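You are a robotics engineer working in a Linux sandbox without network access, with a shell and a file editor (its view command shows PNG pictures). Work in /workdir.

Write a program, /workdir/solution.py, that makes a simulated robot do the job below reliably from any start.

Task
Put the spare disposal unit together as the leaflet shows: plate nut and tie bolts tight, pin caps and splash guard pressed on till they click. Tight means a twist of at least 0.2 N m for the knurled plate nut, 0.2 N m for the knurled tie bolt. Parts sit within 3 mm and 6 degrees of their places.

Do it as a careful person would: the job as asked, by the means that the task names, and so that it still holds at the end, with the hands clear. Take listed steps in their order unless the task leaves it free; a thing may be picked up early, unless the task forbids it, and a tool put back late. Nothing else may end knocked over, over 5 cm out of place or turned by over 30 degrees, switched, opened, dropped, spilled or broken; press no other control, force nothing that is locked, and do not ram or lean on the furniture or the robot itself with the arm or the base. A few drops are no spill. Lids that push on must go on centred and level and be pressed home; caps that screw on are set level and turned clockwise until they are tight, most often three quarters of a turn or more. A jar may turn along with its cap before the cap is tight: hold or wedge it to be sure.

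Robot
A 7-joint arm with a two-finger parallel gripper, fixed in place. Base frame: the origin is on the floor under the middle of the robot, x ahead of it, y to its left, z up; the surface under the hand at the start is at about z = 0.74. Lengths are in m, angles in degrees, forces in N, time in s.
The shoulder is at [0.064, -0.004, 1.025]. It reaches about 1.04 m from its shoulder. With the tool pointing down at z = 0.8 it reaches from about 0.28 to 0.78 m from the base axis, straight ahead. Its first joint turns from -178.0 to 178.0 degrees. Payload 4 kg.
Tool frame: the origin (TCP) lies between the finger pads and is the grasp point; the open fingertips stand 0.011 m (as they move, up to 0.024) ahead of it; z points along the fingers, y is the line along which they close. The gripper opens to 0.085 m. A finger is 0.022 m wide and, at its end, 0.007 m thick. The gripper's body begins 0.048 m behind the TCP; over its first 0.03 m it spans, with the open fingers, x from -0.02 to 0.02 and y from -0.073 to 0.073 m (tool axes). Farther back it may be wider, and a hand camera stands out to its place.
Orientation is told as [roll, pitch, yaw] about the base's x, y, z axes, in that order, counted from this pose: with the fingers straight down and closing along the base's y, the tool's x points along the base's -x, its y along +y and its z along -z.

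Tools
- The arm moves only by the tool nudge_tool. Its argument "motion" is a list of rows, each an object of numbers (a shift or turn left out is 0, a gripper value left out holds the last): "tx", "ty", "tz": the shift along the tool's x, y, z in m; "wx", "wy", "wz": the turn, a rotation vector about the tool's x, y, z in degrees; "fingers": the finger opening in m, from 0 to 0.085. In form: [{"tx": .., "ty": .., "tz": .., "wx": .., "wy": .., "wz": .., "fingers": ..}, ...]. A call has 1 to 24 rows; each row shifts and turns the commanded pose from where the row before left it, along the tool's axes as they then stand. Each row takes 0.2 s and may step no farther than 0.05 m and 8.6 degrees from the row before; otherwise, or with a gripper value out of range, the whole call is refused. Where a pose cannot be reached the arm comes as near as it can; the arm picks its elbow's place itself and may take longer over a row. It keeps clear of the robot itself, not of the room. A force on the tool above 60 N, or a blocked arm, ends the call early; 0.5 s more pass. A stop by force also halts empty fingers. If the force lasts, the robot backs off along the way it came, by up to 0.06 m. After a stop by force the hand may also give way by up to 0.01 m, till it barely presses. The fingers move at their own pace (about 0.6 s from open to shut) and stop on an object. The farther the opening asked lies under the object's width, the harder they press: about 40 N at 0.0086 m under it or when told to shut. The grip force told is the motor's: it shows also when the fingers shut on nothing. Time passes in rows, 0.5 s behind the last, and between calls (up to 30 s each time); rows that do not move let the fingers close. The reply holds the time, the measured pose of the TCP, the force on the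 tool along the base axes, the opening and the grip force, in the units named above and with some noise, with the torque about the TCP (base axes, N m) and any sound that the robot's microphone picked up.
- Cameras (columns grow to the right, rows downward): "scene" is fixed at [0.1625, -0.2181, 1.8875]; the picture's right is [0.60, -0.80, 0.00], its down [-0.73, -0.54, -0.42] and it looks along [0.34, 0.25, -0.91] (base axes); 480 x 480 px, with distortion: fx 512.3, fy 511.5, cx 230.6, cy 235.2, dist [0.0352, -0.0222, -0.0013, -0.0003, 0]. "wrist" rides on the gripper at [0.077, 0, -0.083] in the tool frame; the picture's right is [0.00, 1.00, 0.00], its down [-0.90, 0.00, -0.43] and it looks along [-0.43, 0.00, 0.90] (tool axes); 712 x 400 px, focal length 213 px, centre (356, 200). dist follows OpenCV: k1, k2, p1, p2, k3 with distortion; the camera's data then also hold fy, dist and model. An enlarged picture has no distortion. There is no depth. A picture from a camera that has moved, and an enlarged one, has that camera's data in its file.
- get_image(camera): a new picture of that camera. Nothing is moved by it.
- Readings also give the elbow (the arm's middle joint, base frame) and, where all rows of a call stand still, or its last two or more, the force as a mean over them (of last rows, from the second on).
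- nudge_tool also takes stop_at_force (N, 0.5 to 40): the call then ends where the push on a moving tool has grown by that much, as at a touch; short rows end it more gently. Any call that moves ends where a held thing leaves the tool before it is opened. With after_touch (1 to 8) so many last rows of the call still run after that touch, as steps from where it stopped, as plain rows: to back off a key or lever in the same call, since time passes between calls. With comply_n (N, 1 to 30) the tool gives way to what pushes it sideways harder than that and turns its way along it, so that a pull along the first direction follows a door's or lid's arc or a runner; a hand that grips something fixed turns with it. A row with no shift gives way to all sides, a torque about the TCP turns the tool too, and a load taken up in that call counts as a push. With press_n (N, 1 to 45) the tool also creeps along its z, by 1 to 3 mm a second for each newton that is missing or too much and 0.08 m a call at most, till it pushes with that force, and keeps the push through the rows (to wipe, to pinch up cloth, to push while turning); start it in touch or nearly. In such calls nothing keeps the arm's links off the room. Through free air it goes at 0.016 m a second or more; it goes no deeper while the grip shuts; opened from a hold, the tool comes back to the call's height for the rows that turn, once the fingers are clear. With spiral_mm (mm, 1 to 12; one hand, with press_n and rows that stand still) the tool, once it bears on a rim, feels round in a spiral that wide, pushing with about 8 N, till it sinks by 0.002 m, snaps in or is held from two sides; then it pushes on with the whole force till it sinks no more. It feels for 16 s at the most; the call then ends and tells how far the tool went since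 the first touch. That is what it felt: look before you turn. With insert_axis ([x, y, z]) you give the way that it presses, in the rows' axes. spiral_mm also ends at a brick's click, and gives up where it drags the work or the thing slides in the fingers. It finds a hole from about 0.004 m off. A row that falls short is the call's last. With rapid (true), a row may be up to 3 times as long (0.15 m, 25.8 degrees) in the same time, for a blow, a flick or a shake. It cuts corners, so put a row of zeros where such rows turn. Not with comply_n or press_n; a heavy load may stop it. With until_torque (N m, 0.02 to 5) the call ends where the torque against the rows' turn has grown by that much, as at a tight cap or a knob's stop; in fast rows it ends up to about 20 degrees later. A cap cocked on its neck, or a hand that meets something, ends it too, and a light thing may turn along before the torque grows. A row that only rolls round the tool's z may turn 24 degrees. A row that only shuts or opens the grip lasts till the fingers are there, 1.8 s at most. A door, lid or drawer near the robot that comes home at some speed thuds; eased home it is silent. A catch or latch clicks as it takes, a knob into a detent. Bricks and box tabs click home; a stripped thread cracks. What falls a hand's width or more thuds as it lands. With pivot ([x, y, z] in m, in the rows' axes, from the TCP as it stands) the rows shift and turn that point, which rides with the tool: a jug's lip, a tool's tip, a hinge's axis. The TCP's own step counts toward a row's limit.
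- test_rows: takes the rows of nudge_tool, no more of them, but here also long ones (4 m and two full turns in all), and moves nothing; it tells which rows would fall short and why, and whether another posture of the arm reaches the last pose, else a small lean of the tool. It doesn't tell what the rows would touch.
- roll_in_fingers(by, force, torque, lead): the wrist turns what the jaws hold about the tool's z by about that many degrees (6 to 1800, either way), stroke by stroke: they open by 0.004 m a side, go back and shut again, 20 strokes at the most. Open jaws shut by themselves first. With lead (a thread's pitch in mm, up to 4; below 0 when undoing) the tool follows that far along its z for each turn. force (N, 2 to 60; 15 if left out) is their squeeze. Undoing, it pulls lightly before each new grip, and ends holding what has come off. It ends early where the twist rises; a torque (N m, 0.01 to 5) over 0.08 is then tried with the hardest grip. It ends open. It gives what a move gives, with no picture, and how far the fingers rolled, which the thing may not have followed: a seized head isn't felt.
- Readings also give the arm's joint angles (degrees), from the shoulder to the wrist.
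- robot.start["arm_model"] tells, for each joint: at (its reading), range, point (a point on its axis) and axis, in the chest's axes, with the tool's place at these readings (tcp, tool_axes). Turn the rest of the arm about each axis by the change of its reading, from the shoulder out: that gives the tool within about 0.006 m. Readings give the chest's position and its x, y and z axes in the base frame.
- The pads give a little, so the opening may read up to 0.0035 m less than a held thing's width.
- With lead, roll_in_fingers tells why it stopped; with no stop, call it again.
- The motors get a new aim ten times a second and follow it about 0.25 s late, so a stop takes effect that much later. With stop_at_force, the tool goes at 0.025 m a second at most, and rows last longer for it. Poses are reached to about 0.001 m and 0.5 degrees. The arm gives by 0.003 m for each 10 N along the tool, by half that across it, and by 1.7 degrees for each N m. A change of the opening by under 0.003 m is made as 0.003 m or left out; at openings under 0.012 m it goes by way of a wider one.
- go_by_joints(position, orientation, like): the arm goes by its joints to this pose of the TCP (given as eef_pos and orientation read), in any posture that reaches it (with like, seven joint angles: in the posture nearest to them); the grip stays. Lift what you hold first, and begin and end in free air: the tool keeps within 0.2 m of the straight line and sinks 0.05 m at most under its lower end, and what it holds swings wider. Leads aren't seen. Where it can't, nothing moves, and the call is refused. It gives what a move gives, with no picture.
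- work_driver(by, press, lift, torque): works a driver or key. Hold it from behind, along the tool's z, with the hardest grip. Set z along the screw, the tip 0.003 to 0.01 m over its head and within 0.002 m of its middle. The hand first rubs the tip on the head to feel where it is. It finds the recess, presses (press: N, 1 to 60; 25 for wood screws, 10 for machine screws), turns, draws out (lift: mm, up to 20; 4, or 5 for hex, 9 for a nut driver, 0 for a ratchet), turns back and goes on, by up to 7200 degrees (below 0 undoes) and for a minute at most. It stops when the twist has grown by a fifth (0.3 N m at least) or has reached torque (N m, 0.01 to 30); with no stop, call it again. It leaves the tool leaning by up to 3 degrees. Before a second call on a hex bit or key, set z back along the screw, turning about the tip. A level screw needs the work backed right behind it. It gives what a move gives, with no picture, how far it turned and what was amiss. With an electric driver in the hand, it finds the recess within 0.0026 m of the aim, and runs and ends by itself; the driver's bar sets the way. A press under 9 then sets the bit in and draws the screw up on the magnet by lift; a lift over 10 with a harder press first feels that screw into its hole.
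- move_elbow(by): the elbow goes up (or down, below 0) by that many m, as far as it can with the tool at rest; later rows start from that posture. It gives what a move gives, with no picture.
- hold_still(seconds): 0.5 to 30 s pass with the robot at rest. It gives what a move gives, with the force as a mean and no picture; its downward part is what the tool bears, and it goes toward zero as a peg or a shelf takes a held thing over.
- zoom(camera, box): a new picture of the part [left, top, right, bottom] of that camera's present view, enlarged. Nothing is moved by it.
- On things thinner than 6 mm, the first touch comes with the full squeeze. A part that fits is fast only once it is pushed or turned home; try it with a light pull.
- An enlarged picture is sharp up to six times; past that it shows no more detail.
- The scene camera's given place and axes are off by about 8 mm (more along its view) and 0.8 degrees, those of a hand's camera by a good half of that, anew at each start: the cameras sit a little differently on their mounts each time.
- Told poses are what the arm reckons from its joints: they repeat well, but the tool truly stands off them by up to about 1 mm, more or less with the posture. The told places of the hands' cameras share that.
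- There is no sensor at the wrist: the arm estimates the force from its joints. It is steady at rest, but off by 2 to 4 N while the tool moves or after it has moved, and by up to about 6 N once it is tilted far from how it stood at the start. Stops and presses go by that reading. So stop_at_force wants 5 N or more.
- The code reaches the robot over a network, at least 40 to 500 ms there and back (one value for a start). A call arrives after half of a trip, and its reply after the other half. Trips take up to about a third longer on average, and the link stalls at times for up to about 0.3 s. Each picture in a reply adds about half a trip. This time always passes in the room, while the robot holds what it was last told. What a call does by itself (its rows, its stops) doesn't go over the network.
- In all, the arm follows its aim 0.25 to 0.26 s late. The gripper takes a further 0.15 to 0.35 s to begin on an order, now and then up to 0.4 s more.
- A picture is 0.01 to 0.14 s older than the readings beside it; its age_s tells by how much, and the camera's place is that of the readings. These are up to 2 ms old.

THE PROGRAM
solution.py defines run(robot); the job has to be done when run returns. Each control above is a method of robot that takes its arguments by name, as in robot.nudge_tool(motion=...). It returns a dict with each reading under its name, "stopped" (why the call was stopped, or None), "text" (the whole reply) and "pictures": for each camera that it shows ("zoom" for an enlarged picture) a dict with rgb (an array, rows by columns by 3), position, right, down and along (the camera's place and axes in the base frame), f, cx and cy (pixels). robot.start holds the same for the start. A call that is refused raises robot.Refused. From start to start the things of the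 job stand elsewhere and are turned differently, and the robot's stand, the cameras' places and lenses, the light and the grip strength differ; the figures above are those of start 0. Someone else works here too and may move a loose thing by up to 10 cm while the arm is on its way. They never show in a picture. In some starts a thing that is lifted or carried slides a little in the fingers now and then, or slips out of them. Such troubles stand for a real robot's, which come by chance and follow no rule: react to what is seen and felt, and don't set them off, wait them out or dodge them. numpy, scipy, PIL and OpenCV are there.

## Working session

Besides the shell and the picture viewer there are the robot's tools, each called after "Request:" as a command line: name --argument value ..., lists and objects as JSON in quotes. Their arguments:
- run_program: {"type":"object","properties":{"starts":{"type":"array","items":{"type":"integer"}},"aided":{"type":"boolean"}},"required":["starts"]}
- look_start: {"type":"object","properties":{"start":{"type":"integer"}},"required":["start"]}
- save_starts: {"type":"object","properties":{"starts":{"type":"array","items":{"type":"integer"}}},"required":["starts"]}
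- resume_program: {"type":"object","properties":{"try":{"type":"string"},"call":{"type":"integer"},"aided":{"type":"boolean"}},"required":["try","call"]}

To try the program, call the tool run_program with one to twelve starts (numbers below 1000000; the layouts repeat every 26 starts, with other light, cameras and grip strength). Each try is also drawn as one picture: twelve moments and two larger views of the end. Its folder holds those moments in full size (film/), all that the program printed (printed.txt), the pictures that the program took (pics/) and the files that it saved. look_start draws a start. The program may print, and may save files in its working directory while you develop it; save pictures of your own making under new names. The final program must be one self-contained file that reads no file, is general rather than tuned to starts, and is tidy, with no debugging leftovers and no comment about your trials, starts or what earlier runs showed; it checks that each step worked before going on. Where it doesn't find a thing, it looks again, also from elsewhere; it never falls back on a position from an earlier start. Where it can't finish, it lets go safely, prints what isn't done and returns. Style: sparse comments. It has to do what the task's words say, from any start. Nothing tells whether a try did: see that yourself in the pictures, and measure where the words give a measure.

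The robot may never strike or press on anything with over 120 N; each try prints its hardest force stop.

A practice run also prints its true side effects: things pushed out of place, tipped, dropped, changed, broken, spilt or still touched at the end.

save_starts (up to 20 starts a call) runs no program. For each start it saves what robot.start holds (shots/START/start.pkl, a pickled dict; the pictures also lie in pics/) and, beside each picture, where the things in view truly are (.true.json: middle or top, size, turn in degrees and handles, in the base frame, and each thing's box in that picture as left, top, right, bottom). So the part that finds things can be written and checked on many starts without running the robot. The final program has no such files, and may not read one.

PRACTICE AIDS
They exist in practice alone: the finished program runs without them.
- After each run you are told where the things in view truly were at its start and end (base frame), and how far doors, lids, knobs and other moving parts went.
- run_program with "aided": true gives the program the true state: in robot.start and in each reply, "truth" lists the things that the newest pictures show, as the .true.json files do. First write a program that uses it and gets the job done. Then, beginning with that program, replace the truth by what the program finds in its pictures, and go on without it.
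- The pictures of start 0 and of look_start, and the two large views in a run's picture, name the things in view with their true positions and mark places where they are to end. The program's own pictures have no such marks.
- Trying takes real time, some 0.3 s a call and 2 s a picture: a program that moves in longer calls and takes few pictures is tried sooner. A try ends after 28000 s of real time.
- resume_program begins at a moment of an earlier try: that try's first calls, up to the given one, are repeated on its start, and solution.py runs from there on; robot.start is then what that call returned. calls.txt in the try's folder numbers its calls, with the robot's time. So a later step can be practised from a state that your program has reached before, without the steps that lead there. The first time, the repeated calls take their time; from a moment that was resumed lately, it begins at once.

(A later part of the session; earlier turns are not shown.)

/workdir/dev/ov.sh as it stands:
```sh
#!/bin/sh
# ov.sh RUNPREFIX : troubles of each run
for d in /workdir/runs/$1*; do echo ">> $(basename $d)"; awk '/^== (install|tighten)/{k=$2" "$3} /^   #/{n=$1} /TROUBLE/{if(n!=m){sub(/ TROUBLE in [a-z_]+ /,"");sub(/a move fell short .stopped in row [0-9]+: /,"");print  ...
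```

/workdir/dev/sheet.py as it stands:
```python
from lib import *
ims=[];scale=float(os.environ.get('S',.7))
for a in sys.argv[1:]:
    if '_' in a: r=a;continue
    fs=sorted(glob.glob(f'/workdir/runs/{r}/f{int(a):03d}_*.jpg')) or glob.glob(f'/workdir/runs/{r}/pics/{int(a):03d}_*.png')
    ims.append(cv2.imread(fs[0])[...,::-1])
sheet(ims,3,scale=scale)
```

Request:
run_program --starts '[128,130,131,132,133,134,135,136,137,138,139,140]'

```text
start 128: the program ran to its end; ended at 1964 s after 567 calls; force stops 0; side effects: none; picture: runs/037_start128/film.png
truly, at the start (base frame, m): shaft seal middle [0.415, 0.206, 0.744], turned 134.0 degrees; turning plate middle [0.517, 0.213, 0.751], turned -105.0 degrees; swivel lug middle [0.453, 0.034, 0.745], turned 157.0 degrees; swivel lug middle [0.65, 0.154, 0.745], turned -8.0 degrees; slotted ring middle [0.51, 0.342, 0.757], turned -97.0 degrees; green gasket middle [0.657, 0.342, 0.755], turned -86.0 degrees; black hopper middle [0.657, -0.27, 0.783], turned -92.0 degrees; mounting ring middle [0.414, -0.373, 0.744], turned 171.0 degrees; knurled plate nut middle [0.8, -0.016, 0.75], turned -144.0 degrees; splash guard middle [0.597, -0.471, 0.748], turned 119.0 degrees; red pin cap middle [0.492, 0.109, 0.745], turned -111.0 degrees; knurled tie bolt middle [0.512, -0.275, 0.748], turned 93.0 degrees; knurled tie bolt middle [0.473, -0.506, 0.748], turned -90.0 degrees; knurled tie bolt middle [0.519, -0.191, 0.748], turned 2.0 degrees; bolt block middle [0.43, -0.2, 0.76], turned -90.0 degrees; disposal unit motor middle [0.561, -0.005, 0.802], turned -90.0 degrees
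truly, at the end (base frame, m): turning plate middle [0.575, 0.0, 0.844], turned -91.0 degrees; swivel lug middle [0.576, 0.03, 0.842], turned 88.0 degrees; slotted ring middle [0.575, 0.0, 0.842], turned -136.0 degrees; green gasket middle [0.574, -0.001, 0.848], turned 5.0 degrees; black hopper middle [0.56, 0.0, 0.894], turned -91.0 degrees; mounting ring middle [0.575, -0.001, 0.909], turned -145.0 degrees; knurled plate nut middle [0.575, 0.0, 0.859], turned -164.0 degrees; splash guard middle [0.575, -0.001, 0.934], turned 165.0 degrees; red pin cap middle [0.575, 0.031, 0.853], turned 11.0 degrees; knurled tie bolt middle [0.615, 0.069, 0.88], turned 103.0 degrees; knurled tie bolt middle [0.495, 0.001, 0.88], turned -23.0 degrees; knurled tie bolt middle [0.614, -0.07, 0.88], turned 70.0 degrees; disposal unit motor middle [0.561, -0.005, 0.802], turned -90.0 degrees; bolt block middle [0.43, -0.2, 0.76], turned -90.0 degrees
The disposal unit is put together.

start 130: the program ran to its end; ended at 1862 s after 482 calls; force stops 0; side effects: none; picture: runs/037_start130/film.png
truly, at the start (base frame, m): shaft seal middle [0.337, 0.489, 0.744], turned 115.0 degrees; turning plate middle [0.603, 0.298, 0.751], turned -171.0 degrees; swivel lug middle [0.382, 0.075, 0.745], turned -40.0 degrees; swivel lug middle [0.354, 0.37, 0.745], turned -10.0 degrees; slotted ring middle [0.451, 0.419, 0.757], turned 179.0 degrees; green gasket middle [0.605, 0.46, 0.755], turned -100.0 degrees; black hopper middle [0.637, -0.054, 0.783], turned -172.0 degrees; mounting ring middle [0.435, -0.316, 0.744], turned -5.0 degrees; knurled plate nut middle [0.691, 0.164, 0.75], turned 135.0 degrees; splash guard middle [0.613, -0.303, 0.748], turned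 148.0 degrees; red pin cap middle [0.486, 0.315, 0.745], turned -180.0 degrees; red pin cap middle [0.43, 0.537, 0.745], turned 90.0 degrees; knurled tie bolt middle [0.506, -0.093, 0.748], turned 137.0 degrees; knurled tie bolt middle [0.525, -0.03, 0.748], turned -25.0 degrees; knurled tie bolt middle [0.432, -0.198, 0.748], turned -140.0 degrees; disposal unit motor middle [0.511, 0.145, 0.802], turned -90.0 degrees
truly, at the end (base frame, m): turning plate middle [0.525, 0.15, 0.844], turned 89.0 degrees; slotted ring middle [0.525, 0.15, 0.842], turned 150.0 degrees; green gasket middle [0.524, 0.15, 0.848], turned -129.0 degrees; black hopper middle [0.509, 0.15, 0.894], turned -90.0 degrees; mounting ring middle [0.524, 0.15, 0.909], turned 39.0 degrees; knurled plate nut middle [0.525, 0.15, 0.859], turned 118.0 degrees; splash guard middle [0.524, 0.15, 0.934], turned -150.0 degrees; knurled tie bolt middle [0.565, 0.219, 0.88], turned 59.0 degrees; knurled tie bolt middle [0.565, 0.081, 0.88], turned -11.0 degrees; knurled tie bolt middle [0.445, 0.15, 0.88], turned 132.0 degrees; disposal unit motor middle [0.511, 0.145, 0.802], turned -90.0 degrees; bolt block middle [0.38, -0.05, 0.76], turned -90.0 degrees; leaflet middle [0.792, 0.42, 0.873], turned -90.0 degrees
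The disposal unit is put together.

start 131: the program ran to its end; ended at 1715 s after 538 calls; force stops 0; side effects: none; picture: runs/037_start131/film.png
truly, at the start (base frame, m): shaft seal middle [0.449, 0.476, 0.744], turned -37.0 degrees; turning plate middle [0.394, 0.194, 0.751], turned -95.0 degrees; swivel lug middle [0.542, 0.46, 0.745], turned 152.0 degrees; swivel lug middle [0.649, -0.037, 0.745], turned 61.0 degrees; slotted ring middle [0.446, 0.32, 0.757], turned -84.0 degrees; green gasket middle [0.596, 0.312, 0.755], turned -93.0 degrees; black hopper middle [0.726, -0.176, 0.783], turned 87.0 degrees; mounting ring middle [0.4, -0.436, 0.744], turned 5.0 degrees; knurled plate nut middle [0.46, 0.415, 0.75], turned 53.0 degrees; splash guard middle [0.624, -0.433, 0.748], turned -151.0 degrees; red pin cap middle [0.519, 0.416, 0.745], turned -114.0 degrees; red pin cap middle [0.339, 0.273, 0.745], turned -29.0 degrees; knurled tie bolt middle [0.453, -0.298, 0.748], turned -79.0 degrees; knurled tie bolt middle [0.309, -0.278, 0.748], turned 2.0 degrees; knurled tie bolt middle [0.424, -0.489, 0.752], turned 13.0 degrees; disposal unit motor middle [0.512, -0.005, 0.802], turned -90.0 degrees
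truly, at the end (base frame, m): turning plate middle [0.526, 0.0, 0.844], turned -90.0 degrees; swivel lug middle [0.525, 0.031, 0.842], turned 90.0 degrees; slotted ring middle [0.526, 0.001, 0.842], turned -121.0 degrees; green gasket middle [0.525, 0.0, 0.848], turned -63.0 degrees; black hopper middle [0.533, 0.012, 0.894], turned 149.0 degrees; mounting ring middle [0.526, 0.0, 0.909], turned 63.0 degrees; knurled plate nut middle [0.525, 0.0, 0.859], turned -8.0 degrees; splash guard middle [0.526, 0.0, 0.934], turned 166.0 degrees; red pin cap middle [0.526, 0.031, 0.853], turned -73.0 degrees; knurled tie bolt middle [0.565, -0.07, 0.88], turned -73.0 degrees; knurled tie bolt middle [0.566, 0.069, 0.88], turned 8.0 degrees; knurled tie bolt middle [0.445, 0.001, 0.88], turned 11.0 degrees; disposal unit motor middle [0.512, -0.005, 0.802], turned -90.0 degrees; bolt block middle [0.38, -0.2, 0.76], turned -90.0 degrees
The disposal unit is put together.

start 132: the program ran to its end; ended at 1871 s after 547 calls; force stops 0; side effects: none; picture: runs/037_start132/film.png
truly, at the start (base frame, m): shaft seal middle [0.5, 0.37, 0.744], turned -166.0 degrees; turning plate middle [0.602, 0.393, 0.751], turned 68.0 degrees; swivel lug middle [0.497, 0.51, 0.745], turned 12.0 degrees; swivel lug middle [0.57, 0.294, 0.745], turned 169.0 degrees; slotted ring middle [0.612, 0.589, 0.757], turned -117.0 degrees; green gasket middle [0.76, 0.44, 0.755], turned -90.0 degrees; black hopper middle [0.887, -0.046, 0.783], turned 59.0 degrees; mounting ring middle [0.552, -0.266, 0.744], turned -3.0 degrees; knurled plate nut middle [0.66, 0.023, 0.75], turned 74.0 degrees; splash guard middle [0.691, -0.313, 0.748], turned -16.0 degrees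; red pin cap middle [0.519, 0.116, 0.745], turned -44.0 degrees; red pin cap middle [0.516, 0.424, 0.745], turned -106.0 degrees; knurled tie bolt middle [0.675, -0.049, 0.748], turned 65.0 degrees; knurled tie bolt middle [0.509, 0.261, 0.748], turned -166.0 degrees; knurled tie bolt middle [0.702, -0.187, 0.748], turned 43.0 degrees; bolt block middle [0.53, -0.05, 0.76], turned -90.0 degrees
truly, at the end (base frame, m): turning plate middle [0.676, 0.151, 0.844], turned 89.0 degrees; swivel lug middle [0.676, 0.12, 0.842], turned -91.0 degrees; slotted ring middle [0.676, 0.151, 0.842], turned -146.0 degrees; green gasket middle [0.675, 0.151, 0.848], turned -105.0 degrees; black hopper middle [0.683, 0.138, 0.894], turned 30.0 degrees; mounting ring middle [0.675, 0.152, 0.909], turned 43.0 degrees; knurled plate nut middle [0.675, 0.151, 0.859], turned 73.0 degrees; splash guard middle [0.675, 0.151, 0.934], turned 43.0 degrees; red pin cap middle [0.675, 0.12, 0.853], turned -129.0 degrees; knurled tie bolt middle [0.716, 0.082, 0.88], turned 107.0 degrees; knurled tie bolt middle [0.715, 0.22, 0.88], turned 30.0 degrees; knurled tie bolt middle [0.595, 0.151, 0.88], turned 51.0 degrees; disposal unit motor middle [0.662, 0.146, 0.802], turned -90.0 degrees; bolt block middle [0.53, -0.05, 0.76], turned -90.0 degrees; ring rest middle [0.761, 0.44, 0.746], turned -90.0 degrees
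The disposal unit is put together.

start 133: the program ran to its end; ended at 1902 s after 563 calls; force stops 0; side effects: none; picture: runs/037_start133/film.png
truly, at the start (base frame, m): shaft seal middle [0.577, 0.346, 0.744], turned -47.0 degrees; turning plate middle [0.47, -0.026, 0.751], turned -93.0 degrees; swivel lug middle [0.565, 0.158, 0.745], turned 39.0 degrees; swivel lug middle [0.468, 0.055, 0.745], turned -116.0 degrees; slotted ring middle [0.466, 0.431, 0.757], turned -84.0 degrees; green gasket middle [0.692, 0.334, 0.755], turned -78.0 degrees; black hopper middle [0.698, -0.222, 0.783], turned -94.0 degrees; mounting ring middle [0.589, -0.401, 0.744], turned -89.0 degrees; knurled plate nut middle [0.427, 0.186, 0.75], turned -135.0 degrees; splash guard middle [0.802, -0.39, 0.748], turned -97.0 degrees; red pin cap middle [0.662, 0.122, 0.745], turned 44.0 degrees; red pin cap middle [0.548, 0.269, 0.745], turned 19.0 degrees; knurled tie bolt middle [0.465, -0.386, 0.748], turned -66.0 degrees; knurled tie bolt middle [0.578, -0.142, 0.748], turned -117.0 degrees; knurled tie bolt middle [0.555, -0.2, 0.748], turned 162.0 degrees; disposal unit motor middle [0.612, -0.005, 0.802], turned -90.0 degrees
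truly, at the end (base frame, m): turning plate middle [0.626, 0.0, 0.844], turned -92.0 degrees; swivel lug middle [0.627, 0.031, 0.842], turned 89.0 degrees; slotted ring middle [0.625, 0.0, 0.842], turned -135.0 degrees; green gasket middle [0.624, 0.0, 0.848], turned -129.0 degrees; black hopper middle [0.61, 0.0, 0.894], turned -90.0 degrees; mounting ring middle [0.624, 0.0, 0.909], turned -43.0 degrees; knurled plate nut middle [0.625, 0.0, 0.859], turned 177.0 degrees; splash guard middle [0.625, 0.0, 0.934], turned -57.0 degrees; red pin cap middle [0.626, 0.031, 0.853], turned 36.0 degrees; knurled tie bolt middle [0.545, 0.001, 0.88], turned -40.0 degrees; knurled tie bolt middle [0.664, -0.069, 0.88], turned -69.0 degrees; knurled tie bolt middle [0.666, 0.069, 0.88], turned 161.0 degrees; disposal unit motor middle [0.611, -0.005, 0.802], turned -90.0 degrees; bolt block middle [0.51, -0.21, 0.76], turned -108.0 degrees
The disposal unit is put together.

start 134: the program ran to its end; ended at 1083 s after 529 calls; force stops 0; side effects: none; picture: runs/037_start134/film.png
truly, at the start (base frame, m): shaft seal middle [0.525, 0.582, 0.744], turned -114.0 degrees; turning plate middle [0.607, 0.311, 0.751], turned -95.0 degrees; swivel lug middle [0.453, 0.326, 0.745], turned -45.0 degrees; swivel lug middle [0.465, 0.105, 0.745], turned 85.0 degrees; slotted ring middle [0.558, 0.468, 0.757], turned -84.0 degrees; green gasket middle [0.708, 0.456, 0.755], turned -83.0 degrees; black hopper middle [0.701, -0.042, 0.783], turned -5.0 degrees; mounting ring middle [0.481, -0.317, 0.744], turned -45.0 degrees; knurled plate nut middle [0.743, 0.194, 0.75], turned 61.0 degrees; splash guard middle [0.679, -0.251, 0.748], turned -120.0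 degrees; red pin cap middle [0.622, 0.566, 0.745], turned 154.0 degrees; red pin cap middle [0.428, 0.411, 0.745], turned 42.0 degrees; knurled tie bolt middle [0.426, -0.114, 0.748], turned 162.0 degrees; knurled tie bolt middle [0.565, -0.166, 0.748], turned -28.0 degrees; knurled tie bolt middle [0.569, -0.041, 0.748], turned 11.0 degrees; bolt block middle [0.48, -0.05, 0.76], turned -90.0 degrees
truly, at the end (base frame, m): turning plate middle [0.626, 0.15, 0.844], turned -91.0 degrees; swivel lug middle [0.627, 0.182, 0.842], turned 89.0 degrees; slotted ring middle [0.558, 0.468, 0.757], turned -84.0 degrees; green gasket middle [0.708, 0.456, 0.755], turned -83.0 degrees; black hopper middle [0.701, -0.042, 0.783], turned -5.0 degrees; mounting ring middle [0.481, -0.317, 0.744], turned -45.0 degrees; knurled plate nut middle [0.625, 0.15, 0.859], turned 45.0 degrees; red pin cap middle [0.626, 0.181, 0.853], turned 37.0 degrees; knurled tie bolt middle [0.426, -0.114, 0.748], turned 162.0 degrees; knurled tie bolt middle [0.565, -0.166, 0.748], turned -28.0 degrees
Stopped, as it lies where the hand cannot take it. Not done: install the pin cap, install the slotted ring, install the gasket, install the hopper, install the tie bolt, screw in the tie bolt, tighten the tie bolt, install the mounting ring, install the splash guard.

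start 135: the program ran to its end; ended at 1995 s after 623 calls; force stops 0; side effects: none; picture: runs/037_start135/film.png
truly, at the start (base frame, m): shaft seal middle [0.627, -0.398, 0.744], turned 68.0 degrees; turning plate middle [0.708, -0.002, 0.751], turned -29.0 degrees; swivel lug middle [0.5, -0.212, 0.745], turned 144.0 degrees; swivel lug middle [0.794, -0.076, 0.745], turned 73.0 degrees; slotted ring middle [0.566, -0.097, 0.757], turned -21.0 degrees; green gasket middle [0.765, -0.195, 0.755], turned -133.0 degrees; black hopper middle [0.451, -0.582, 0.783], turned 135.0 degrees; mounting ring middle [0.088, -0.578, 0.744], turned -147.0 degrees; knurled plate nut middle [0.636, -0.26, 0.75], turned -65.0 degrees; splash guard middle [0.171, -0.707, 0.748], turned -84.0 degrees; red pin cap middle [0.37, -0.277, 0.745], turned -57.0 degrees; red pin cap middle [0.589, -0.214, 0.745], turned -53.0 degrees; knurled tie bolt middle [0.225, -0.371, 0.748], turned -38.0 degrees; knurled tie bolt middle [0.412, -0.75, 0.748], turned 71.0 degrees; knurled tie bolt middle [0.24, -0.627, 0.748], turned -149.0 degrees; bolt block middle [0.269, -0.41, 0.76], turned -135.0 degrees
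truly, at the end (base frame, m): turning plate middle [0.512, -0.371, 0.844], turned -136.0 degrees; swivel lug middle [0.534, -0.35, 0.842], turned 44.0 degrees; slotted ring middle [0.513, -0.372, 0.842], turned -45.0 degrees; green gasket middle [0.513, -0.372, 0.848], turned -145.0 degrees; black hopper middle [0.527, -0.367, 0.894], turned 105.0 degrees; mounting ring middle [0.512, -0.371, 0.909], turned -131.0 degrees; knurled plate nut middle [0.513, -0.371, 0.859], turned -93.0 degrees; splash guard middle [0.512, -0.371, 0.934], turned -60.0 degrees; red pin cap middle [0.535, -0.35, 0.853], turned -68.0 degrees; knurled tie bolt middle [0.492, -0.448, 0.88], turned 47.0 degrees; knurled tie bolt middle [0.59, -0.35, 0.88], turned 27.0 degrees; knurled tie bolt middle [0.456, -0.314, 0.88], turned -90.0 degrees; disposal unit motor middle [0.499, -0.365, 0.802], turned -135.0 degrees; bolt block middle [0.269, -0.41, 0.76], turned -135.0 degrees; ring rest middle [0.765, -0.196, 0.746], turned -133.0 degrees; leaflet middle [0.892, -0.369, 0.873], turned -135.0 degrees
The disposal unit is put together.

start 136: the program ran to its end; ended at 2047 s after 553 calls; force stops 0; side effects: none; picture: runs/037_start136/film.png
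truly, at the start (base frame, m): shaft seal middle [0.484, 0.254, 0.744], turned -137.0 degrees; turning plate middle [0.445, 0.375, 0.751], turned 95.0 degrees; swivel lug middle [0.425, 0.527, 0.745], turned -48.0 degrees; swivel lug middle [0.364, 0.44, 0.745], turned -86.0 degrees; slotted ring middle [0.517, 0.517, 0.757], turned -167.0 degrees; green gasket middle [0.627, 0.334, 0.755], turned -68.0 degrees; black hopper middle [0.603, -0.151, 0.783], turned -97.0 degrees; mounting ring middle [0.448, -0.353, 0.744], turned -2.0 degrees; knurled plate nut middle [0.685, 0.218, 0.75], turned 33.0 degrees; splash guard middle [0.719, -0.328, 0.748], turned -90.0 degrees; red pin cap middle [0.631, 0.51, 0.745], turned -147.0 degrees; knurled tie bolt middle [0.429, -0.232, 0.748], turned -61.0 degrees; knurled tie bolt middle [0.388, -0.095, 0.748], turned -170.0 degrees; knurled tie bolt middle [0.431, 0.063, 0.748], turned 33.0 degrees; bolt block middle [0.425, -0.094, 0.76], turned -83.0 degrees; disposal unit motor middle [0.561, 0.095, 0.802], turned -90.0 degrees
truly, at the end (base frame, m): turning plate middle [0.575, 0.101, 0.844], turned 87.0 degrees; swivel lug middle [0.576, 0.131, 0.842], turned -92.0 degrees; slotted ring middle [0.575, 0.1, 0.842], turned 150.0 degrees; green gasket middle [0.574, 0.1, 0.848], turned -67.0 degrees; black hopper middle [0.559, 0.1, 0.894], turned -90.0 degrees; mounting ring middle [0.574, 0.1, 0.909], turned 57.0 degrees; knurled plate nut middle [0.575, 0.1, 0.859], turned 1.0 degrees; splash guard middle [0.574, 0.1, 0.934], turned -58.0 degrees; red pin cap middle [0.577, 0.132, 0.853], turned -142.0 degrees; knurled tie bolt middle [0.495, 0.1, 0.88], turned 14.0 degrees; knurled tie bolt middle [0.614,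 0.17, 0.88], turned 58.0 degrees; knurled tie bolt middle [0.615, 0.031, 0.88], turned -102.0 degrees; disposal unit motor middle [0.561, 0.095, 0.802], turned -90.0 degrees; bolt block middle [0.429, -0.094, 0.76], turned -86.0 degrees; ring rest middle [0.628, 0.334, 0.746], turned -68.0 degrees; leaflet middle [0.836, 0.351, 0.873], turned -90.0 degrees
The disposal unit is put together.

start 137: the program ran to its end; ended at 1866 s after 524 calls; force stops 0; side effects: none; picture: runs/037_start137/film.png
truly, at the start (base frame, m): shaft seal middle [0.43, 0.124, 0.744], turned 80.0 degrees; turning plate middle [0.51, 0.209, 0.751], turned -92.0 degrees; swivel lug middle [0.377, 0.043, 0.745], turned -95.0 degrees; swivel lug middle [0.429, 0.073, 0.745], turned -174.0 degrees; slotted ring middle [0.5, 0.412, 0.757], turned -9.0 degrees; green gasket middle [0.65, 0.287, 0.755], turned -94.0 degrees; black hopper middle [0.764, -0.16, 0.783], turned 103.0 degrees; mounting ring middle [0.496, -0.41, 0.744], turned 6.0 degrees; knurled plate nut middle [0.415, 0.177, 0.75], turned 134.0 degrees; splash guard middle [0.716, -0.398, 0.748], turned -65.0 degrees; red pin cap middle [0.409, 0.439, 0.745], turned -60.0 degrees; red pin cap middle [0.418, 0.255, 0.745], turned -35.0 degrees; knurled tie bolt middle [0.379, -0.35, 0.748], turned 67.0 degrees; knurled tie bolt middle [0.42, -0.04, 0.748], turned 127.0 degrees; knurled tie bolt middle [0.534, -0.297, 0.748], turned 166.0 degrees; disposal unit motor middle [0.562, -0.005, 0.802], turned -90.0 degrees
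truly, at the end (base frame, m): turning plate middle [0.575, 0.0, 0.844], turned -91.0 degrees; swivel lug middle [0.575, 0.031, 0.842], turned 90.0 degrees; slotted ring middle [0.575, 0.001, 0.842], turned -45.0 degrees; green gasket middle [0.575, 0.0, 0.848], turned -126.0 degrees; black hopper middle [0.583, 0.013, 0.894], turned 150.0 degrees; mounting ring middle [0.575, 0.0, 0.909], turned 51.0 degrees; knurled plate nut middle [0.575, 0.0, 0.859], turned 91.0 degrees; splash guard middle [0.575, 0.0, 0.934], turned -11.0 degrees; red pin cap middle [0.576, 0.031, 0.853], turned -58.0 degrees; knurled tie bolt middle [0.495, 0.0, 0.88], turned 130.0 degrees; knurled tie bolt middle [0.615, -0.069, 0.88], turned 105.0 degrees; knurled tie bolt middle [0.615, 0.07, 0.88], turned 8.0 degrees; disposal unit motor middle [0.561, -0.005, 0.802], turned -90.0 degrees; bolt block middle [0.43, -0.2, 0.76], turned -90.0 degrees; ring rest middle [0.652, 0.288, 0.746], turned -95.0 degrees
The disposal unit is put together.

start 138: the program ran to its end; ended at 1724 s after 522 calls; force stops 0; side effects: none; picture: runs/037_start138/film.png
truly, at the start (base frame, m): shaft seal middle [0.43, 0.168, 0.744], turned 108.0 degrees; turning plate middle [0.503, 0.264, 0.751], turned -111.0 degrees; swivel lug middle [0.431, 0.014, 0.745], turned 97.0 degrees; swivel lug middle [0.561, 0.568, 0.745], turned -136.0 degrees; slotted ring middle [0.471, 0.417, 0.757], turned -139.0 degrees; green gasket middle [0.647, 0.355, 0.755], turned -97.0 degrees; black hopper middle [0.768, -0.009, 0.783], turned 96.0 degrees; mounting ring middle [0.52, -0.363, 0.744], turned -53.0 degrees; knurled plate nut middle [0.655, 0.231, 0.75], turned 34.0 degrees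; splash guard middle [0.777, -0.229, 0.748], turned -175.0 degrees; red pin cap middle [0.403, 0.295, 0.745], turned 70.0 degrees; red pin cap middle [0.421, 0.067, 0.745], turned 10.0 degrees; knurled tie bolt middle [0.598, -0.065, 0.748], turned -107.0 degrees; knurled tie bolt middle [0.642, -0.197, 0.748], turned -54.0 degrees; knurled tie bolt middle [0.476, -0.159, 0.748], turned 164.0 degrees; bolt block middle [0.43, -0.1, 0.76], turned -90.0 degrees
truly, at the end (base frame, m): turning plate middle [0.575, 0.1, 0.844], turned -91.0 degrees; swivel lug middle [0.575, 0.131, 0.842], turned 89.0 degrees; slotted ring middle [0.575, 0.101, 0.842], turned -179.0 degrees; green gasket middle [0.575, 0.101, 0.848], turned -68.0 degrees; black hopper middle [0.582, 0.114, 0.894], turned 150.0 degrees; mounting ring middle [0.575, 0.1, 0.909], turned -9.0 degrees; knurled plate nut middle [0.575, 0.1, 0.859], turned 5.0 degrees; splash guard middle [0.575, 0.101, 0.934], turned -150.0 degrees; red pin cap middle [0.575, 0.131, 0.853], turned 7.0 degrees; knurled tie bolt middle [0.615, 0.031, 0.88], turned 152.0 degrees; knurled tie bolt middle [0.614, 0.17, 0.88], turned 52.0 degrees; knurled tie bolt middle [0.495, 0.1, 0.88], turned 139.0 degrees; disposal unit motor middle [0.561, 0.095, 0.802], turned -90.0 degrees; bolt block middle [0.43, -0.1, 0.76], turned -90.0 degrees; ring rest middle [0.648, 0.355, 0.746], turned -97.0 degrees; leaflet middle [0.842, 0.37, 0.873], turned -90.0 degrees
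The disposal unit is put together.

start 139: the program ran to its end; ended at 1950 s after 575 calls; force stops 0; side effects: none; picture: runs/037_start139/film.png
truly, at the start (base frame, m): shaft seal middle [0.573, 0.191, 0.744], turned -129.0 degrees; turning plate middle [0.468, 0.127, 0.751], turned -1.0 degrees; swivel lug middle [0.515, 0.21, 0.745], turned 80.0 degrees; swivel lug middle [0.461, 0.0, 0.745], turned -169.0 degrees; slotted ring middle [0.586, 0.497, 0.757], turned 0.0 degrees; green gasket middle [0.636, 0.329, 0.755], turned -60.0 degrees; black hopper middle [0.783, -0.179, 0.783], turned 7.0 degrees; mounting ring middle [0.507, -0.379, 0.744], turned -97.0 degrees; knurled plate nut middle [0.463, 0.374, 0.75], turned -2.0 degrees; splash guard middle [0.669, -0.345, 0.748], turned -68.0 degrees; red pin cap middle [0.43, 0.414, 0.745], turned -115.0 degrees; red pin cap middle [0.526, 0.379, 0.745], turned -98.0 degrees; knurled tie bolt middle [0.503, 0.015, 0.748], turned 175.0 degrees; knurled tie bolt middle [0.456, -0.389, 0.752], turned -2.0 degrees; knurled tie bolt middle [0.405, -0.311, 0.748], turned 166.0 degrees; disposal unit motor middle [0.611, 0.045, 0.802], turned -90.0 degrees
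truly, at the end (base frame, m): turning plate middle [0.624, 0.05, 0.844], turned -91.0 degrees; swivel lug middle [0.623, 0.019, 0.842], turned -92.0 degrees; slotted ring middle [0.624, 0.05, 0.842], turned -45.0 degrees; green gasket middle [0.624, 0.05, 0.848], turned -69.0 degrees; black hopper middle [0.632, 0.037, 0.894], turned 30.0 degrees; mounting ring middle [0.625, 0.049, 0.909], turned -40.0 degrees; knurled plate nut middle [0.625, 0.05, 0.859], turned -64.0 degrees; splash guard middle [0.624, 0.05, 0.934], turned -14.0 degrees; red pin cap middle [0.624, 0.019, 0.853], turned -126.0 degrees; knurled tie bolt middle [0.665, -0.019, 0.88], turned 128.0 degrees; knurled tie bolt middle [0.664, 0.12, 0.88], turned -12.0 degrees; knurled tie bolt middle [0.545, 0.05, 0.88], turned 136.0 degrees; disposal unit motor middle [0.611, 0.045, 0.802], turned -90.0 degrees; bolt block middle [0.48, -0.15, 0.76], turned -90.0 degrees; ring rest middle [0.634, 0.332, 0.746], turned -58.0 degrees; leaflet middle [0.892, 0.32, 0.873], turned -90.0 degrees
The disposal unit is put together.

start 140: the program ran to its end; ended at 3103 s after 927 calls; force stops 0; side effects: none; picture: runs/037_start140/film.png
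truly, at the start (base frame, m): shaft seal middle [0.508, 0.351, 0.744], turned -59.0 degrees; turning plate middle [0.455, 0.252, 0.751], turned 102.0 degrees; swivel lug middle [0.432, 0.069, 0.745], turned -121.0 degrees; swivel lug middle [0.706, 0.128, 0.745], turned -53.0 degrees; slotted ring middle [0.508, 0.49, 0.757], turned -67.0 degrees; green gasket middle [0.663, 0.315, 0.755], turned -89.0 degrees; black hopper middle [0.786, -0.079, 0.783], turned 75.0 degrees; mounting ring middle [0.4, -0.369, 0.744], turned 110.0 degrees; knurled plate nut middle [0.486, 0.166, 0.75], turned -72.0 degrees; splash guard middle [0.604, -0.261, 0.748], turned 118.0 degrees; red pin cap middle [0.574, 0.162, 0.745], turned 146.0 degrees; red pin cap middle [0.71, 0.429, 0.745], turned 94.0 degrees; knurled tie bolt middle [0.366, -0.201, 0.748], turned 1.0 degrees; knurled tie bolt middle [0.387, -0.314, 0.752], turned -132.0 degrees; knurled tie bolt middle [0.579, -0.118, 0.748], turned -86.0 degrees; disposal unit motor middle [0.561, 0.045, 0.802], turned -90.0 degrees
truly, at the end (base frame, m): turning plate middle [0.575, 0.05, 0.844], turned 88.0 degrees; slotted ring middle [0.575, 0.049, 0.842], turned -104.0 degrees; green gasket middle [0.574, 0.05, 0.848], turned -141.0 degrees; black hopper middle [0.582, 0.037, 0.894], turned 30.0 degrees; mounting ring middle [0.574, 0.051, 0.909], turned 170.0 degrees; knurled plate nut middle [0.574, 0.05, 0.859], turned -107.0 degrees; splash guard middle [0.574, 0.05, 0.934], turned 137.0 degrees; knurled tie bolt middle [0.614, 0.12, 0.88], turned -10.0 degrees; knurled tie bolt middle [0.494, 0.05, 0.88], turned -15.0 degrees; knurled tie bolt middle [0.615, -0.019, 0.88], turned 79.0 degrees; disposal unit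 motor middle [0.561, 0.045, 0.802], turned -89.0 degrees; bolt block middle [0.429, -0.15, 0.76], turned -90.0 degrees; ring rest middle [0.664, 0.32, 0.746], turned -87.0 degrees; leaflet middle [0.842, 0.298, 0.873], turned -90.0 degrees
The disposal unit is put together.
```

```bash
cd /workdir; dev/ov.sh 037 16
```

```text
>> 037_start128
#230 install gasket : the held thing left the tool; the commanded pose i
#244 install gasket : the fingers did not close on it
#350 install bolt : a move fell short (the held thing left the tool; t
#558 press guard
The disposal unit is put together.
END real 2561.251100540161 cpu 158.139561757
>> 037_start130
#473 press guard
The disposal unit is put together.
END real 2509.678253889084 cpu 125.447051916
>> 037_start131
#484 install guard : the held thing left the tool; the commanded pose i
#529 press guard
The disposal unit is put together.
END real 2393.8537368774414 cpu 128.890592791
>> 037_start132
#126 install lug : the held thing left the tool; the commanded pose i
#283 regrasp bolt
#536 press guard
The disposal unit is put together.
END real 2482.987687587738 cpu 126.739490012
>> 037_start133
#287 regrasp bolt
#554 press guard
The disposal unit is put together.
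END real 2585.219475030899 cpu 128.247556286
>> 037_start134
#185 install cap : it is not where it was
#226 install cap : a move fell short (the held thing left the tool; t
#231 regrasp cap
#231 install cap : it lies where the hand cannot take it
#238 regrasp cap
#238 install cap : it lies where the hand cannot take it
#250 regrasp cap
#250 install cap : it lies where the hand cannot take it
#267 regrasp cap
#267 install cap : it lies where the hand cannot take it
#283 regrasp cap
#283 install cap : it lies where the hand cannot take it
#299 regrasp cap
#299 install cap : it lies where the hand cannot take it
#315 regrasp cap
#315 install cap : it lies where the hand cannot take it
>> 037_start135
#124 install lug : the held thing left the tool; the commanded pose i
#302 install gasket : it does not go into its place
#362 regrasp bolt
#614 press guard
The disposal unit is put together.
END real 2607.4407057762146 cpu 136.117373878
>> 037_start136
#266 regrasp bolt
#282 install bolt : the held thing left the tool; the commanded pose i
#287 regrasp bolt
#355 install bolt : it had to be moved first
#544 press guard
The disposal unit is put together.
END real 2752.500576734543 cpu 169.560142711
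>> 037_start137
#265 regrasp bolt
#327 install bolt : the held thing left the tool; the commanded pose i
#515 press guard
The disposal unit is put together.
END real 2643.0268251895905 cpu 142.167660329
>> 037_start138
#143 install lug : the fingers did not close on it
#284 regrasp bolt
#513 press guard
The disposal unit is put together.
END real 2394.38688993454 cpu 134.023964933
>> 037_start139
#265 regrasp bolt
#487 install mount : a move fell short (the held thing left the tool; t
#566 press guard
The disposal unit is put together.
END real 2614.7819571495056 cpu 176.132726758
>> 037_start140
#420 install bolt : it is not seen in its place
#564 regrasp bolt
#573 install bolt : it lies otherwise than it seemed
#593 install bolt : it is not where it was
#717 install bolt : it does not go into its place
#718 install bolt : the hand has no room there
#742 install bolt : it is not where it was
#749 regrasp bolt
#918 press guard
The disposal unit is put together.
END real 4102.909889936447 cpu 961.465191386
```

View /workdir/runs/037_start134/film.png

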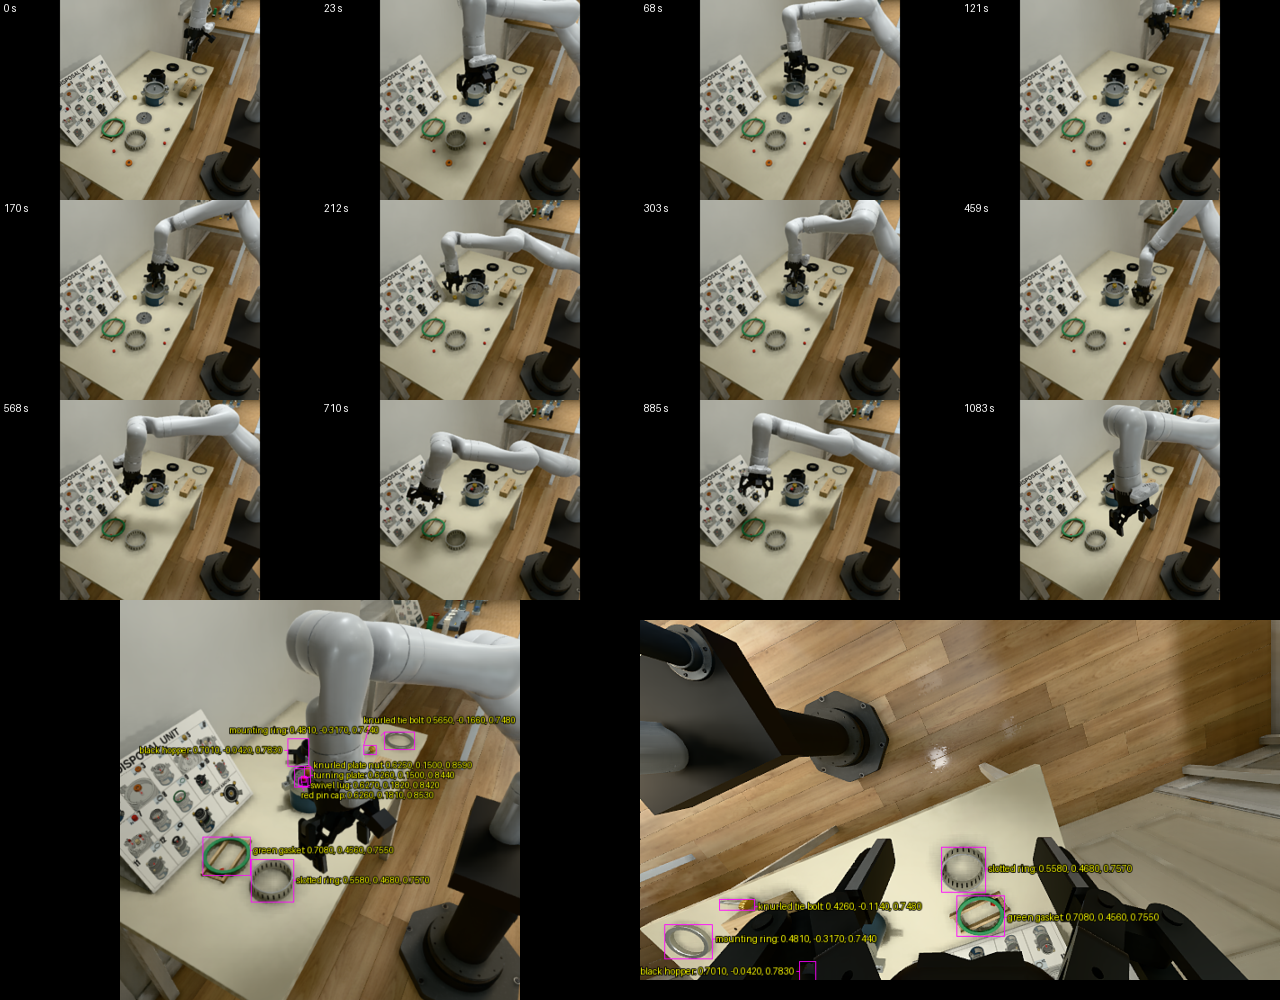

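```bash
cd /workdir; cat dev/sh.sh; dev/sh.sh 037_start134 218 252 | cut -c1-230 | head -60
```

```text
#!/bin/sh
# sh.sh run from to : compact log between call numbers
python - "$@" <<'P'
import sys,re
a=sys.argv[1:];n=0;print('>>',a[0])
for l in open(f'/workdir/runs/{a[0]}/out.txt'):
    m=re.match(r' +(?:fit)?#(\d+)',l);n=int(m[1]) if m else n
    if int(a[1])<=n<=int(a[2]) and not l.startswith('    lag') and (len(a)<4 or re.search(a[3],l)):
        l=re.sub(r" d=.*? ag=",' ag=',l);l=re.sub(r"\{'stop_at_force': (\d+)\}",r'sf\1',l);l=re.sub(r" t=\d+| n=\d+| j3=\S+ j7=\S+|\{.*?\}| rows|_by_joints|_in_fingers| ->",'',l)
        print(re.sub(r' +',' ',l.strip()).replace('[ ','[')[:170])
P
>> 037_start134
#218 go [617.8 563.5 924.5] F[2.2, -0.2, -0.8] w=22.4/0
#219 5 [618. 563.2 815. ] F[-0.1, 0.3, 0.2] w=22.4/0
fit#220 confirm cap [621.99 565.99 739.6 ] tilt 0.0 yaw -0.0 ag=0.81
sure 0.81
#221 2 [619.6 564.5 800.4] F[0.9, 0.2, -0.3] w=22.4/0
#222 7 sf8 [619.5 564. 768.8] F[2.1, -0.2, 1.0] w=22.4/0
#223 1 f=5.0 [619.5 564.4 769.4] F[2.1, -0.1, 1.0] w=14.1/30
#224 5 [613.7 514.6 814.2] F[-0.1, -0.1, 0.1] w=14.1/30
#225 5 [613.8 514.8 925.4] F[0.7, 0.1, 0.1] w=14.1/31
#226 go [653. 356.5 923.9] F[2.4, -0.2, 0.5] w=4.8/0 heard: thud| stopped: the held thing left the tool; the commanded pose is now the measured one STOP thud
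TROUBLE in install a move fell short (the held thing left the tool; the commanded pose is now the measured one)
== recover (call 226, real 912)
#227 1 f=12.8 [653.6 357.4 923.7] F[1.3, -1.6, 0.3] w=12.8/0
#228 4 [653.4 357.4 963.9] F[1.4, 0.0, -0.2] w=12.8/0
== install cap (call 228, real 913)
== search cap (call 228, real 913)
#229 2 f=85.0 [653.4 357.4 963.6] F[1.5, -0.1, 0.0] w=85.1/0
#230 go [617. 404.1 975.2] F[1.0, -1.3, 0.6] w=85.1/0
#231 2 [617.2 404. 975.5] F[0.9, -1.3, 0.7] w=85.1/0
fit#233 confirm cap [685.87 490.33 758.92] tilt 90.0 yaw -126.0 ag=0.66
sure 0.66
fit#234 confirm cap [687.59 496.08 746.99] tilt 90.0 yaw 54.0 ag=0.71
sure 0.71
== regrasp cap (call 234, real 926)
plan cap None 0.0s
== draw_out cap (call 234, real 926)
TROUBLE in draw_out it lies where the hand cannot take it
TROUBLE in regrasp it lies where the hand cannot take it
TROUBLE in install it lies where the hand cannot take it
== recover (call 234, real 927)
#235 1 f=85.0 [617.2 403.9 975.4] F[0.9, -1.4, 0.7] w=85.1/0
#236 4 [617.5 403.1 1015.4] F[0.5, -0.4, 0.3] w=85.1/0
== install cap (call 236, real 930)
== search cap (call 236, real 930)
#237 go [616.3 509.4 972.2] F[0.7, -1.3, 0.7] w=85.1/0
#238 2 [616. 509.6 971.4] F[1.1, -1.0, 0.9] w=85.1/0
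fit#240 confirm cap [689.11 498.65 751.96] tilt 0.0 yaw -0.0 ag=0.46
sure 0.46
fit#241 confirm cap [687.24 496.28 746.96] tilt 90.0 yaw 48.0 ag=0.73
sure 0.73
== regrasp cap (call 241, real 940)
plan cap None 0.0s
== draw_out cap (call 241, real 940)
TROUBLE in draw_out it lies where the hand cannot take it
TROUBLE in regrasp it lies where the hand cannot take it
TROUBLE in install it lies where the hand cannot take it
== recover (call 241, real 941)
#242 1 f=85.0 [616. 509.5 971.4] F[1.1, -1.0, 0.9] w=85.1/0
#243 4 [616.5 510.1 1011.1] F[1.5, -0.7, 0.7] w=85.1/0
== install cap (call 243, real 944)
== search cap (call 243, real 944)
#244 go [616.3 510.5 971.7] F[1.7, -0.6, 1.2] w=85.1/0
#245 2 [616.4 510.3 971.3] F[1.8, -0.6, 1.2] w=85.1/0
fit#247 confirm cap [685.42 493.52 758.98] tilt 90.0 yaw -126.0 ag=0.53
sure 0.51
fit#248 confirm cap [687.19 496.05 746.96] tilt 90.0 yaw 48.0 ag=0.70
sure 0.70
#249 go [700.7 492.8 960.2] F[1.2, -0.2, 0.4] w=85.1/0
#250 2 [700.4 492.8 961.6] F[1.2, -0.1, 0.1] w=85.1/0
```

```bash
cd /workdir/dev; PYTHONPATH=. python sheet.py 037_start134 234 241 248 253; dev_ls=$(ls /workdir/runs/037_start134 | grep -E "state|f2[0-9]" | tr '\n' ' '); echo $dev_ls; cat lib.py; cat drops.py
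```

```text
f206_cap.jpg f206_capb.jpg f208_cap.jpg f208_capb.jpg f209_plate.jpg f220_cap.jpg f233_cap.jpg f234_cap.jpg f240_cap.jpg f241_cap.jpg f247_cap.jpg f248_cap.jpg f252_cap.jpg f253_cap.jpg f259_cap.jpg f260_cap.jpg f264_cap.jpg f265_cap.jpg f265_capb.jpg f269_cap.jpg f269_capb.jpg f275_cap.jpg f276_cap.jpg f280_cap.jpg f281_cap.jpg f281_capb.jpg f285_cap.jpg f285_capb.jpg f291_cap.jpg f292_cap.jpg f296_cap.jpg f297_cap.jpg f297_capb.jpg state101.pkl state122.pkl state133.pkl state142.pkl state161.pkl state182.pkl state215.pkl state57.pkl state81.pkl
import glob,json,sys,pickle,os
for _f in sorted(glob.glob(os.environ.get('SRC','/workdir/src')+'/*.py')): exec(compile(open(_f).read(),_f,'exec'))
np.set_printoptions(precision=2,suppress=True,linewidth=170)
def loadpic(f):
    p=json.load(open(f[:-4]+'.json'));p['rgb']=cv2.imread(f)[...,::-1].copy();return p
def draw(v,items,scale=1):
    im=cv2.resize(v.rgb,None,fx=scale,fy=scale,interpolation=cv2.INTER_CUBIC)
    for sh,T in items:
        P,uv,n=v.outline(sh,T)
        if not len(P): continue
        d,w=v.match(uv,n,3)
        for p,ok in zip(uv,(abs(d)<1.5)&(w>.4)):
            cv2.circle(im,tuple(int(x) for x in np.round(((p+.5)*scale-.5)*8)),9,(0,255,0) if ok else (255,0,255),-1,cv2.LINE_AA,3)
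    return im
def sheet(ims,cols,out='/tmp/a.png',scale=1):
    h=max(i.shape[0] for i in ims);w=max(i.shape[1] for i in ims)
    M=np.zeros((h*((len(ims)+cols-1)//cols),w*cols,3),np.uint8)
    for k,i in enumerate(ims): M[k//cols*h:k//cols*h+i.shape[0],k%cols*w:k%cols*w+i.shape[1]]=i
    if scale!=1: M=cv2.resize(M,None,fx=scale,fy=scale,interpolation=cv2.INTER_AREA)
    cv2.imwrite(out,M[...,::-1])
def loadfits(run):
    out=[]
    for d in sorted(glob.glob('/workdir/runs/'+run)):
        if os.path.exists(d+'/fits.pkl'):
            for f in pickle.load(open(d+'/fits.pkl','rb')): f['run']=d.split('/')[-1];out.append(f)
    return out
def fitview(f):
    C=f['camera']
    rgb=cv2.imdecode(f['png'],1) if 'png' in f else cv2.imread(f"/workdir/runs/{f['run']}/pics/{f['n']-f.get('off',0):03d}_zoom.png")[...,::-1].copy()
    return View(dict(rgb=rgb,f=f['f'],cx=f['centre'][0]+.5,cy=f['centre'][1]+.5,position=C[:3,3]/1000,right=C[:3,0],down=C[:3,1],along=C[:3,2]),tool=f['tool'],
      screens=[(finger_shape(f['opening']),T,.6) if k=='fingers' else (SHAPES[k],T,.4) for k,T in f['screens']])
class FakeRobot:
    class Refused(Exception): pass
    def __init__(s,run): s.start=pickle.load(open(f'/workdir/runs/{run}/start.pkl','rb'))
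def loadjob(run,k=None):
    fs=sorted(glob.glob(f'/workdir/runs/{run}/state*.pkl'),key=lambda f:int(f.split('state')[-1][:-4]))
    S=pickle.load(open(fs[-1] if k is None else fs[k] if k<25 else f'/workdir/runs/{run}/state{k}.pkl','rb'));job=Job(FakeRobot(run))
    job.arm.aim=S['aim'];job.__dict__.update(S['rest']);job.camera.correction=S['X'];job.camera.offsets=S['off']
    for t in S['things']:
        x=Thing(t['kind'],t['T']);x.__dict__.update(t,shape=x.shape);job.things.append(x)
    return job
def loaddrops(pat='017*'):
    out=[]
    for f in sorted(glob.glob(f'/workdir/runs/{pat}/drops.pkl')):
        for e in pickle.load(open(f,'rb')): e['run']=f.split('/')[-2][9:];e['c']=1000*np.array(e['truth']['centre']);out.append(e)
    return out
def dropview(p):
    v=fitview(dict(p,screens=[('fingers',p['tool'])]+p['screens']));return v
import glob,re,sys,numpy as np
for f in sorted(glob.glob('/workdir/runs/'+sys.argv[1]+'/out.txt')):
    L=open(f).read().split('\n');kind='';last=np.zeros(3)
    for i,l in enumerate(L):
        m=re.match(r' fit#\d+ confirm (\w+) \[(.*?)\]',l)
        if m: kind=m[1];last=np.array(m[2].split(),float)
        if 'left the tool' in l and l.startswith('   #'):
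            p=np.array(re.search(r'-> \[(.*?)\]',l)[1].split(),float)
            nxt=next((x for x in L[i:] if re.match(r' fit#\d+ (confirm|inspect) '+kind,x)),'')
            m=re.match(r' fit#(\d+) (\w+) \w+ \[(.*?)\] tilt (\S+).*ag=(\S+) n=\d+ ?(.*)',nxt)
            q=np.array(m[3].split(),float) if m else None
            print(f.split('/')[-2],l.split()[0],kind,'go' if 'go_by' in l else 'rows','tcp z',round(p[2]),'way',round(np.linalg.norm((p-last)[:2])),*(['moved',round(np.linalg.norm((q-last)[:2])),'z',round(q[2]),'tilt',m[4],'ag',m[5],m[6]] if m else ['NOT FOUND']))Traceback (most recent call last):
  File "/workdir/dev/sheet.py", line 1, in <module>
    from lib import *
  File "/workdir/dev/lib.py", line 2, in <module>
    for _f in sorted(glob.glob(os.environ.get('SRC','/workdir/src')+'/*.py')): exec(compile(open(_f).read(),_f,'exec'))
                                                                               ~~~~^^^^^^^^^^^^^^^^^^^^^^^^^^^^^^^^^^^^
  File "/workdir/src/a_geometry.py", line 10, in <module>
    import cv2
ModuleNotFoundError: No module named 'cv2'
```

View /tmp/a.png

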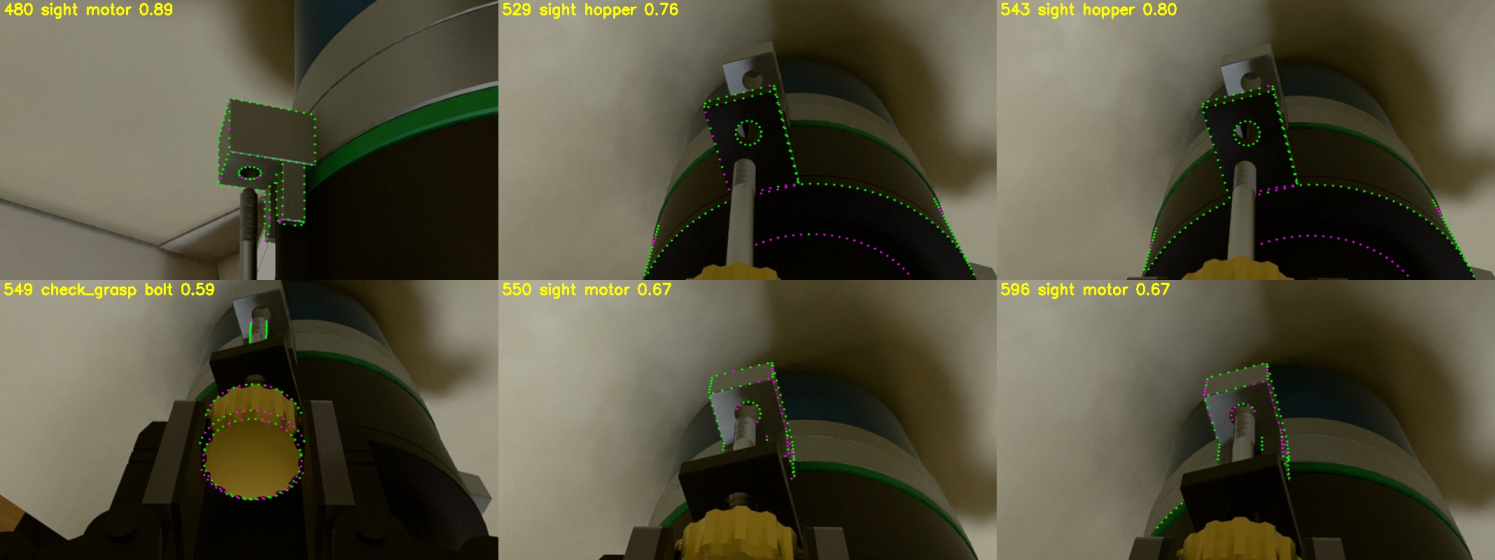

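```bash
cd /workdir/dev; PYTHONPATH=.:$PYTHONPATH python sheet.py 037_start134 234 241 253 260 265 269; PYTHONPATH=.:$PYTHONPATH python drops.py '03[57]*'
```

```text
035_start103 #383 bolt rows tcp z 854 way 66 moved 172 z 743 tilt 82.6 ag 0.64 
035_start103 #604 mount rows tcp z 1005 way 49 moved 106 z 739 tilt 0.0 ag 0.79 
035_start103 #659 guard rows tcp z 965 way 385 NOT FOUND
035_start116 #189 cap rows tcp z 814 way 51 moved 107 z 748 tilt 6.5 ag 0.93 
035_start116 #271 cap rows tcp z 814 way 5 NOT FOUND
035_start118 #538 guard rows tcp z 966 way 461 NOT FOUND
035_start119 #539 guard rows tcp z 957 way 444 NOT FOUND
035_start121 #412 bolt rows tcp z 815 way 86 moved 10 z 743 tilt 82.6 ag 0.72 
035_start122 #85 nut rows tcp z 817 way 0 moved 269 z 757 tilt 25.9 ag 0.66 
035_start122 #184 lug rows tcp z 881 way 0 moved 14 z 740 tilt 0.0 ag 0.85 
035_start122 #219 cap rows tcp z 812 way 0 moved 119 z 740 tilt 0.0 ag 0.91 
035_start122 #609 guard rows tcp z 965 way 470 NOT FOUND
035_start125 #624 bolt rows tcp z 981 way 416 moved 412 z 841 tilt 0.9 ag 0.82 
035_start125 #822 bolt rows tcp z 992 way 5 moved 190 z 743 tilt 82.6 ag 0.27 
037_start128 #230 gasket rows tcp z 822 way 56 moved 21 z 751 tilt 0.0 ag 0.90 
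037_start128 #350 bolt go tcp z 930 way 146 moved 55 z 743 tilt 82.6 ag 0.88 
037_start128 #367 bolt go tcp z 1038 way 141 moved 145 z 743 tilt 82.6 ag 0.73 
037_start131 #484 guard rows tcp z 972 way 235 moved 161 z 740 tilt 0.0 ag 0.93 
037_start131 #502 guard rows tcp z 910 way 193 moved 170 z 740 tilt 0.0 ag 0.99 
037_start132 #126 lug rows tcp z 896 way 0 moved 11 z 740 tilt 0.0 ag 0.86 
037_start132 #542 guard rows tcp z 966 way 464 NOT FOUND
037_start133 #560 guard rows tcp z 966 way 429 NOT FOUND
037_start134 #226 cap go tcp z 924 way 212 moved 99 z 759 tilt 90.0 ag 0.66 
037_start135 #124 lug rows tcp z 811 way 1 moved 8 z 740 tilt 0.0 ag 0.85 
037_start135 #620 guard rows tcp z 966 way 480 NOT FOUND
037_start136 #282 bolt rows tcp z 806 way 25 moved 9 z 743 tilt 82.6 ag 0.85 
037_start137 #327 bolt rows tcp z 814 way 88 moved 13 z 743 tilt 82.6 ag 0.84 
037_start139 #487 mount go tcp z 1006 way 349 moved 445 z 937 tilt 0.0 ag 0.29 
```

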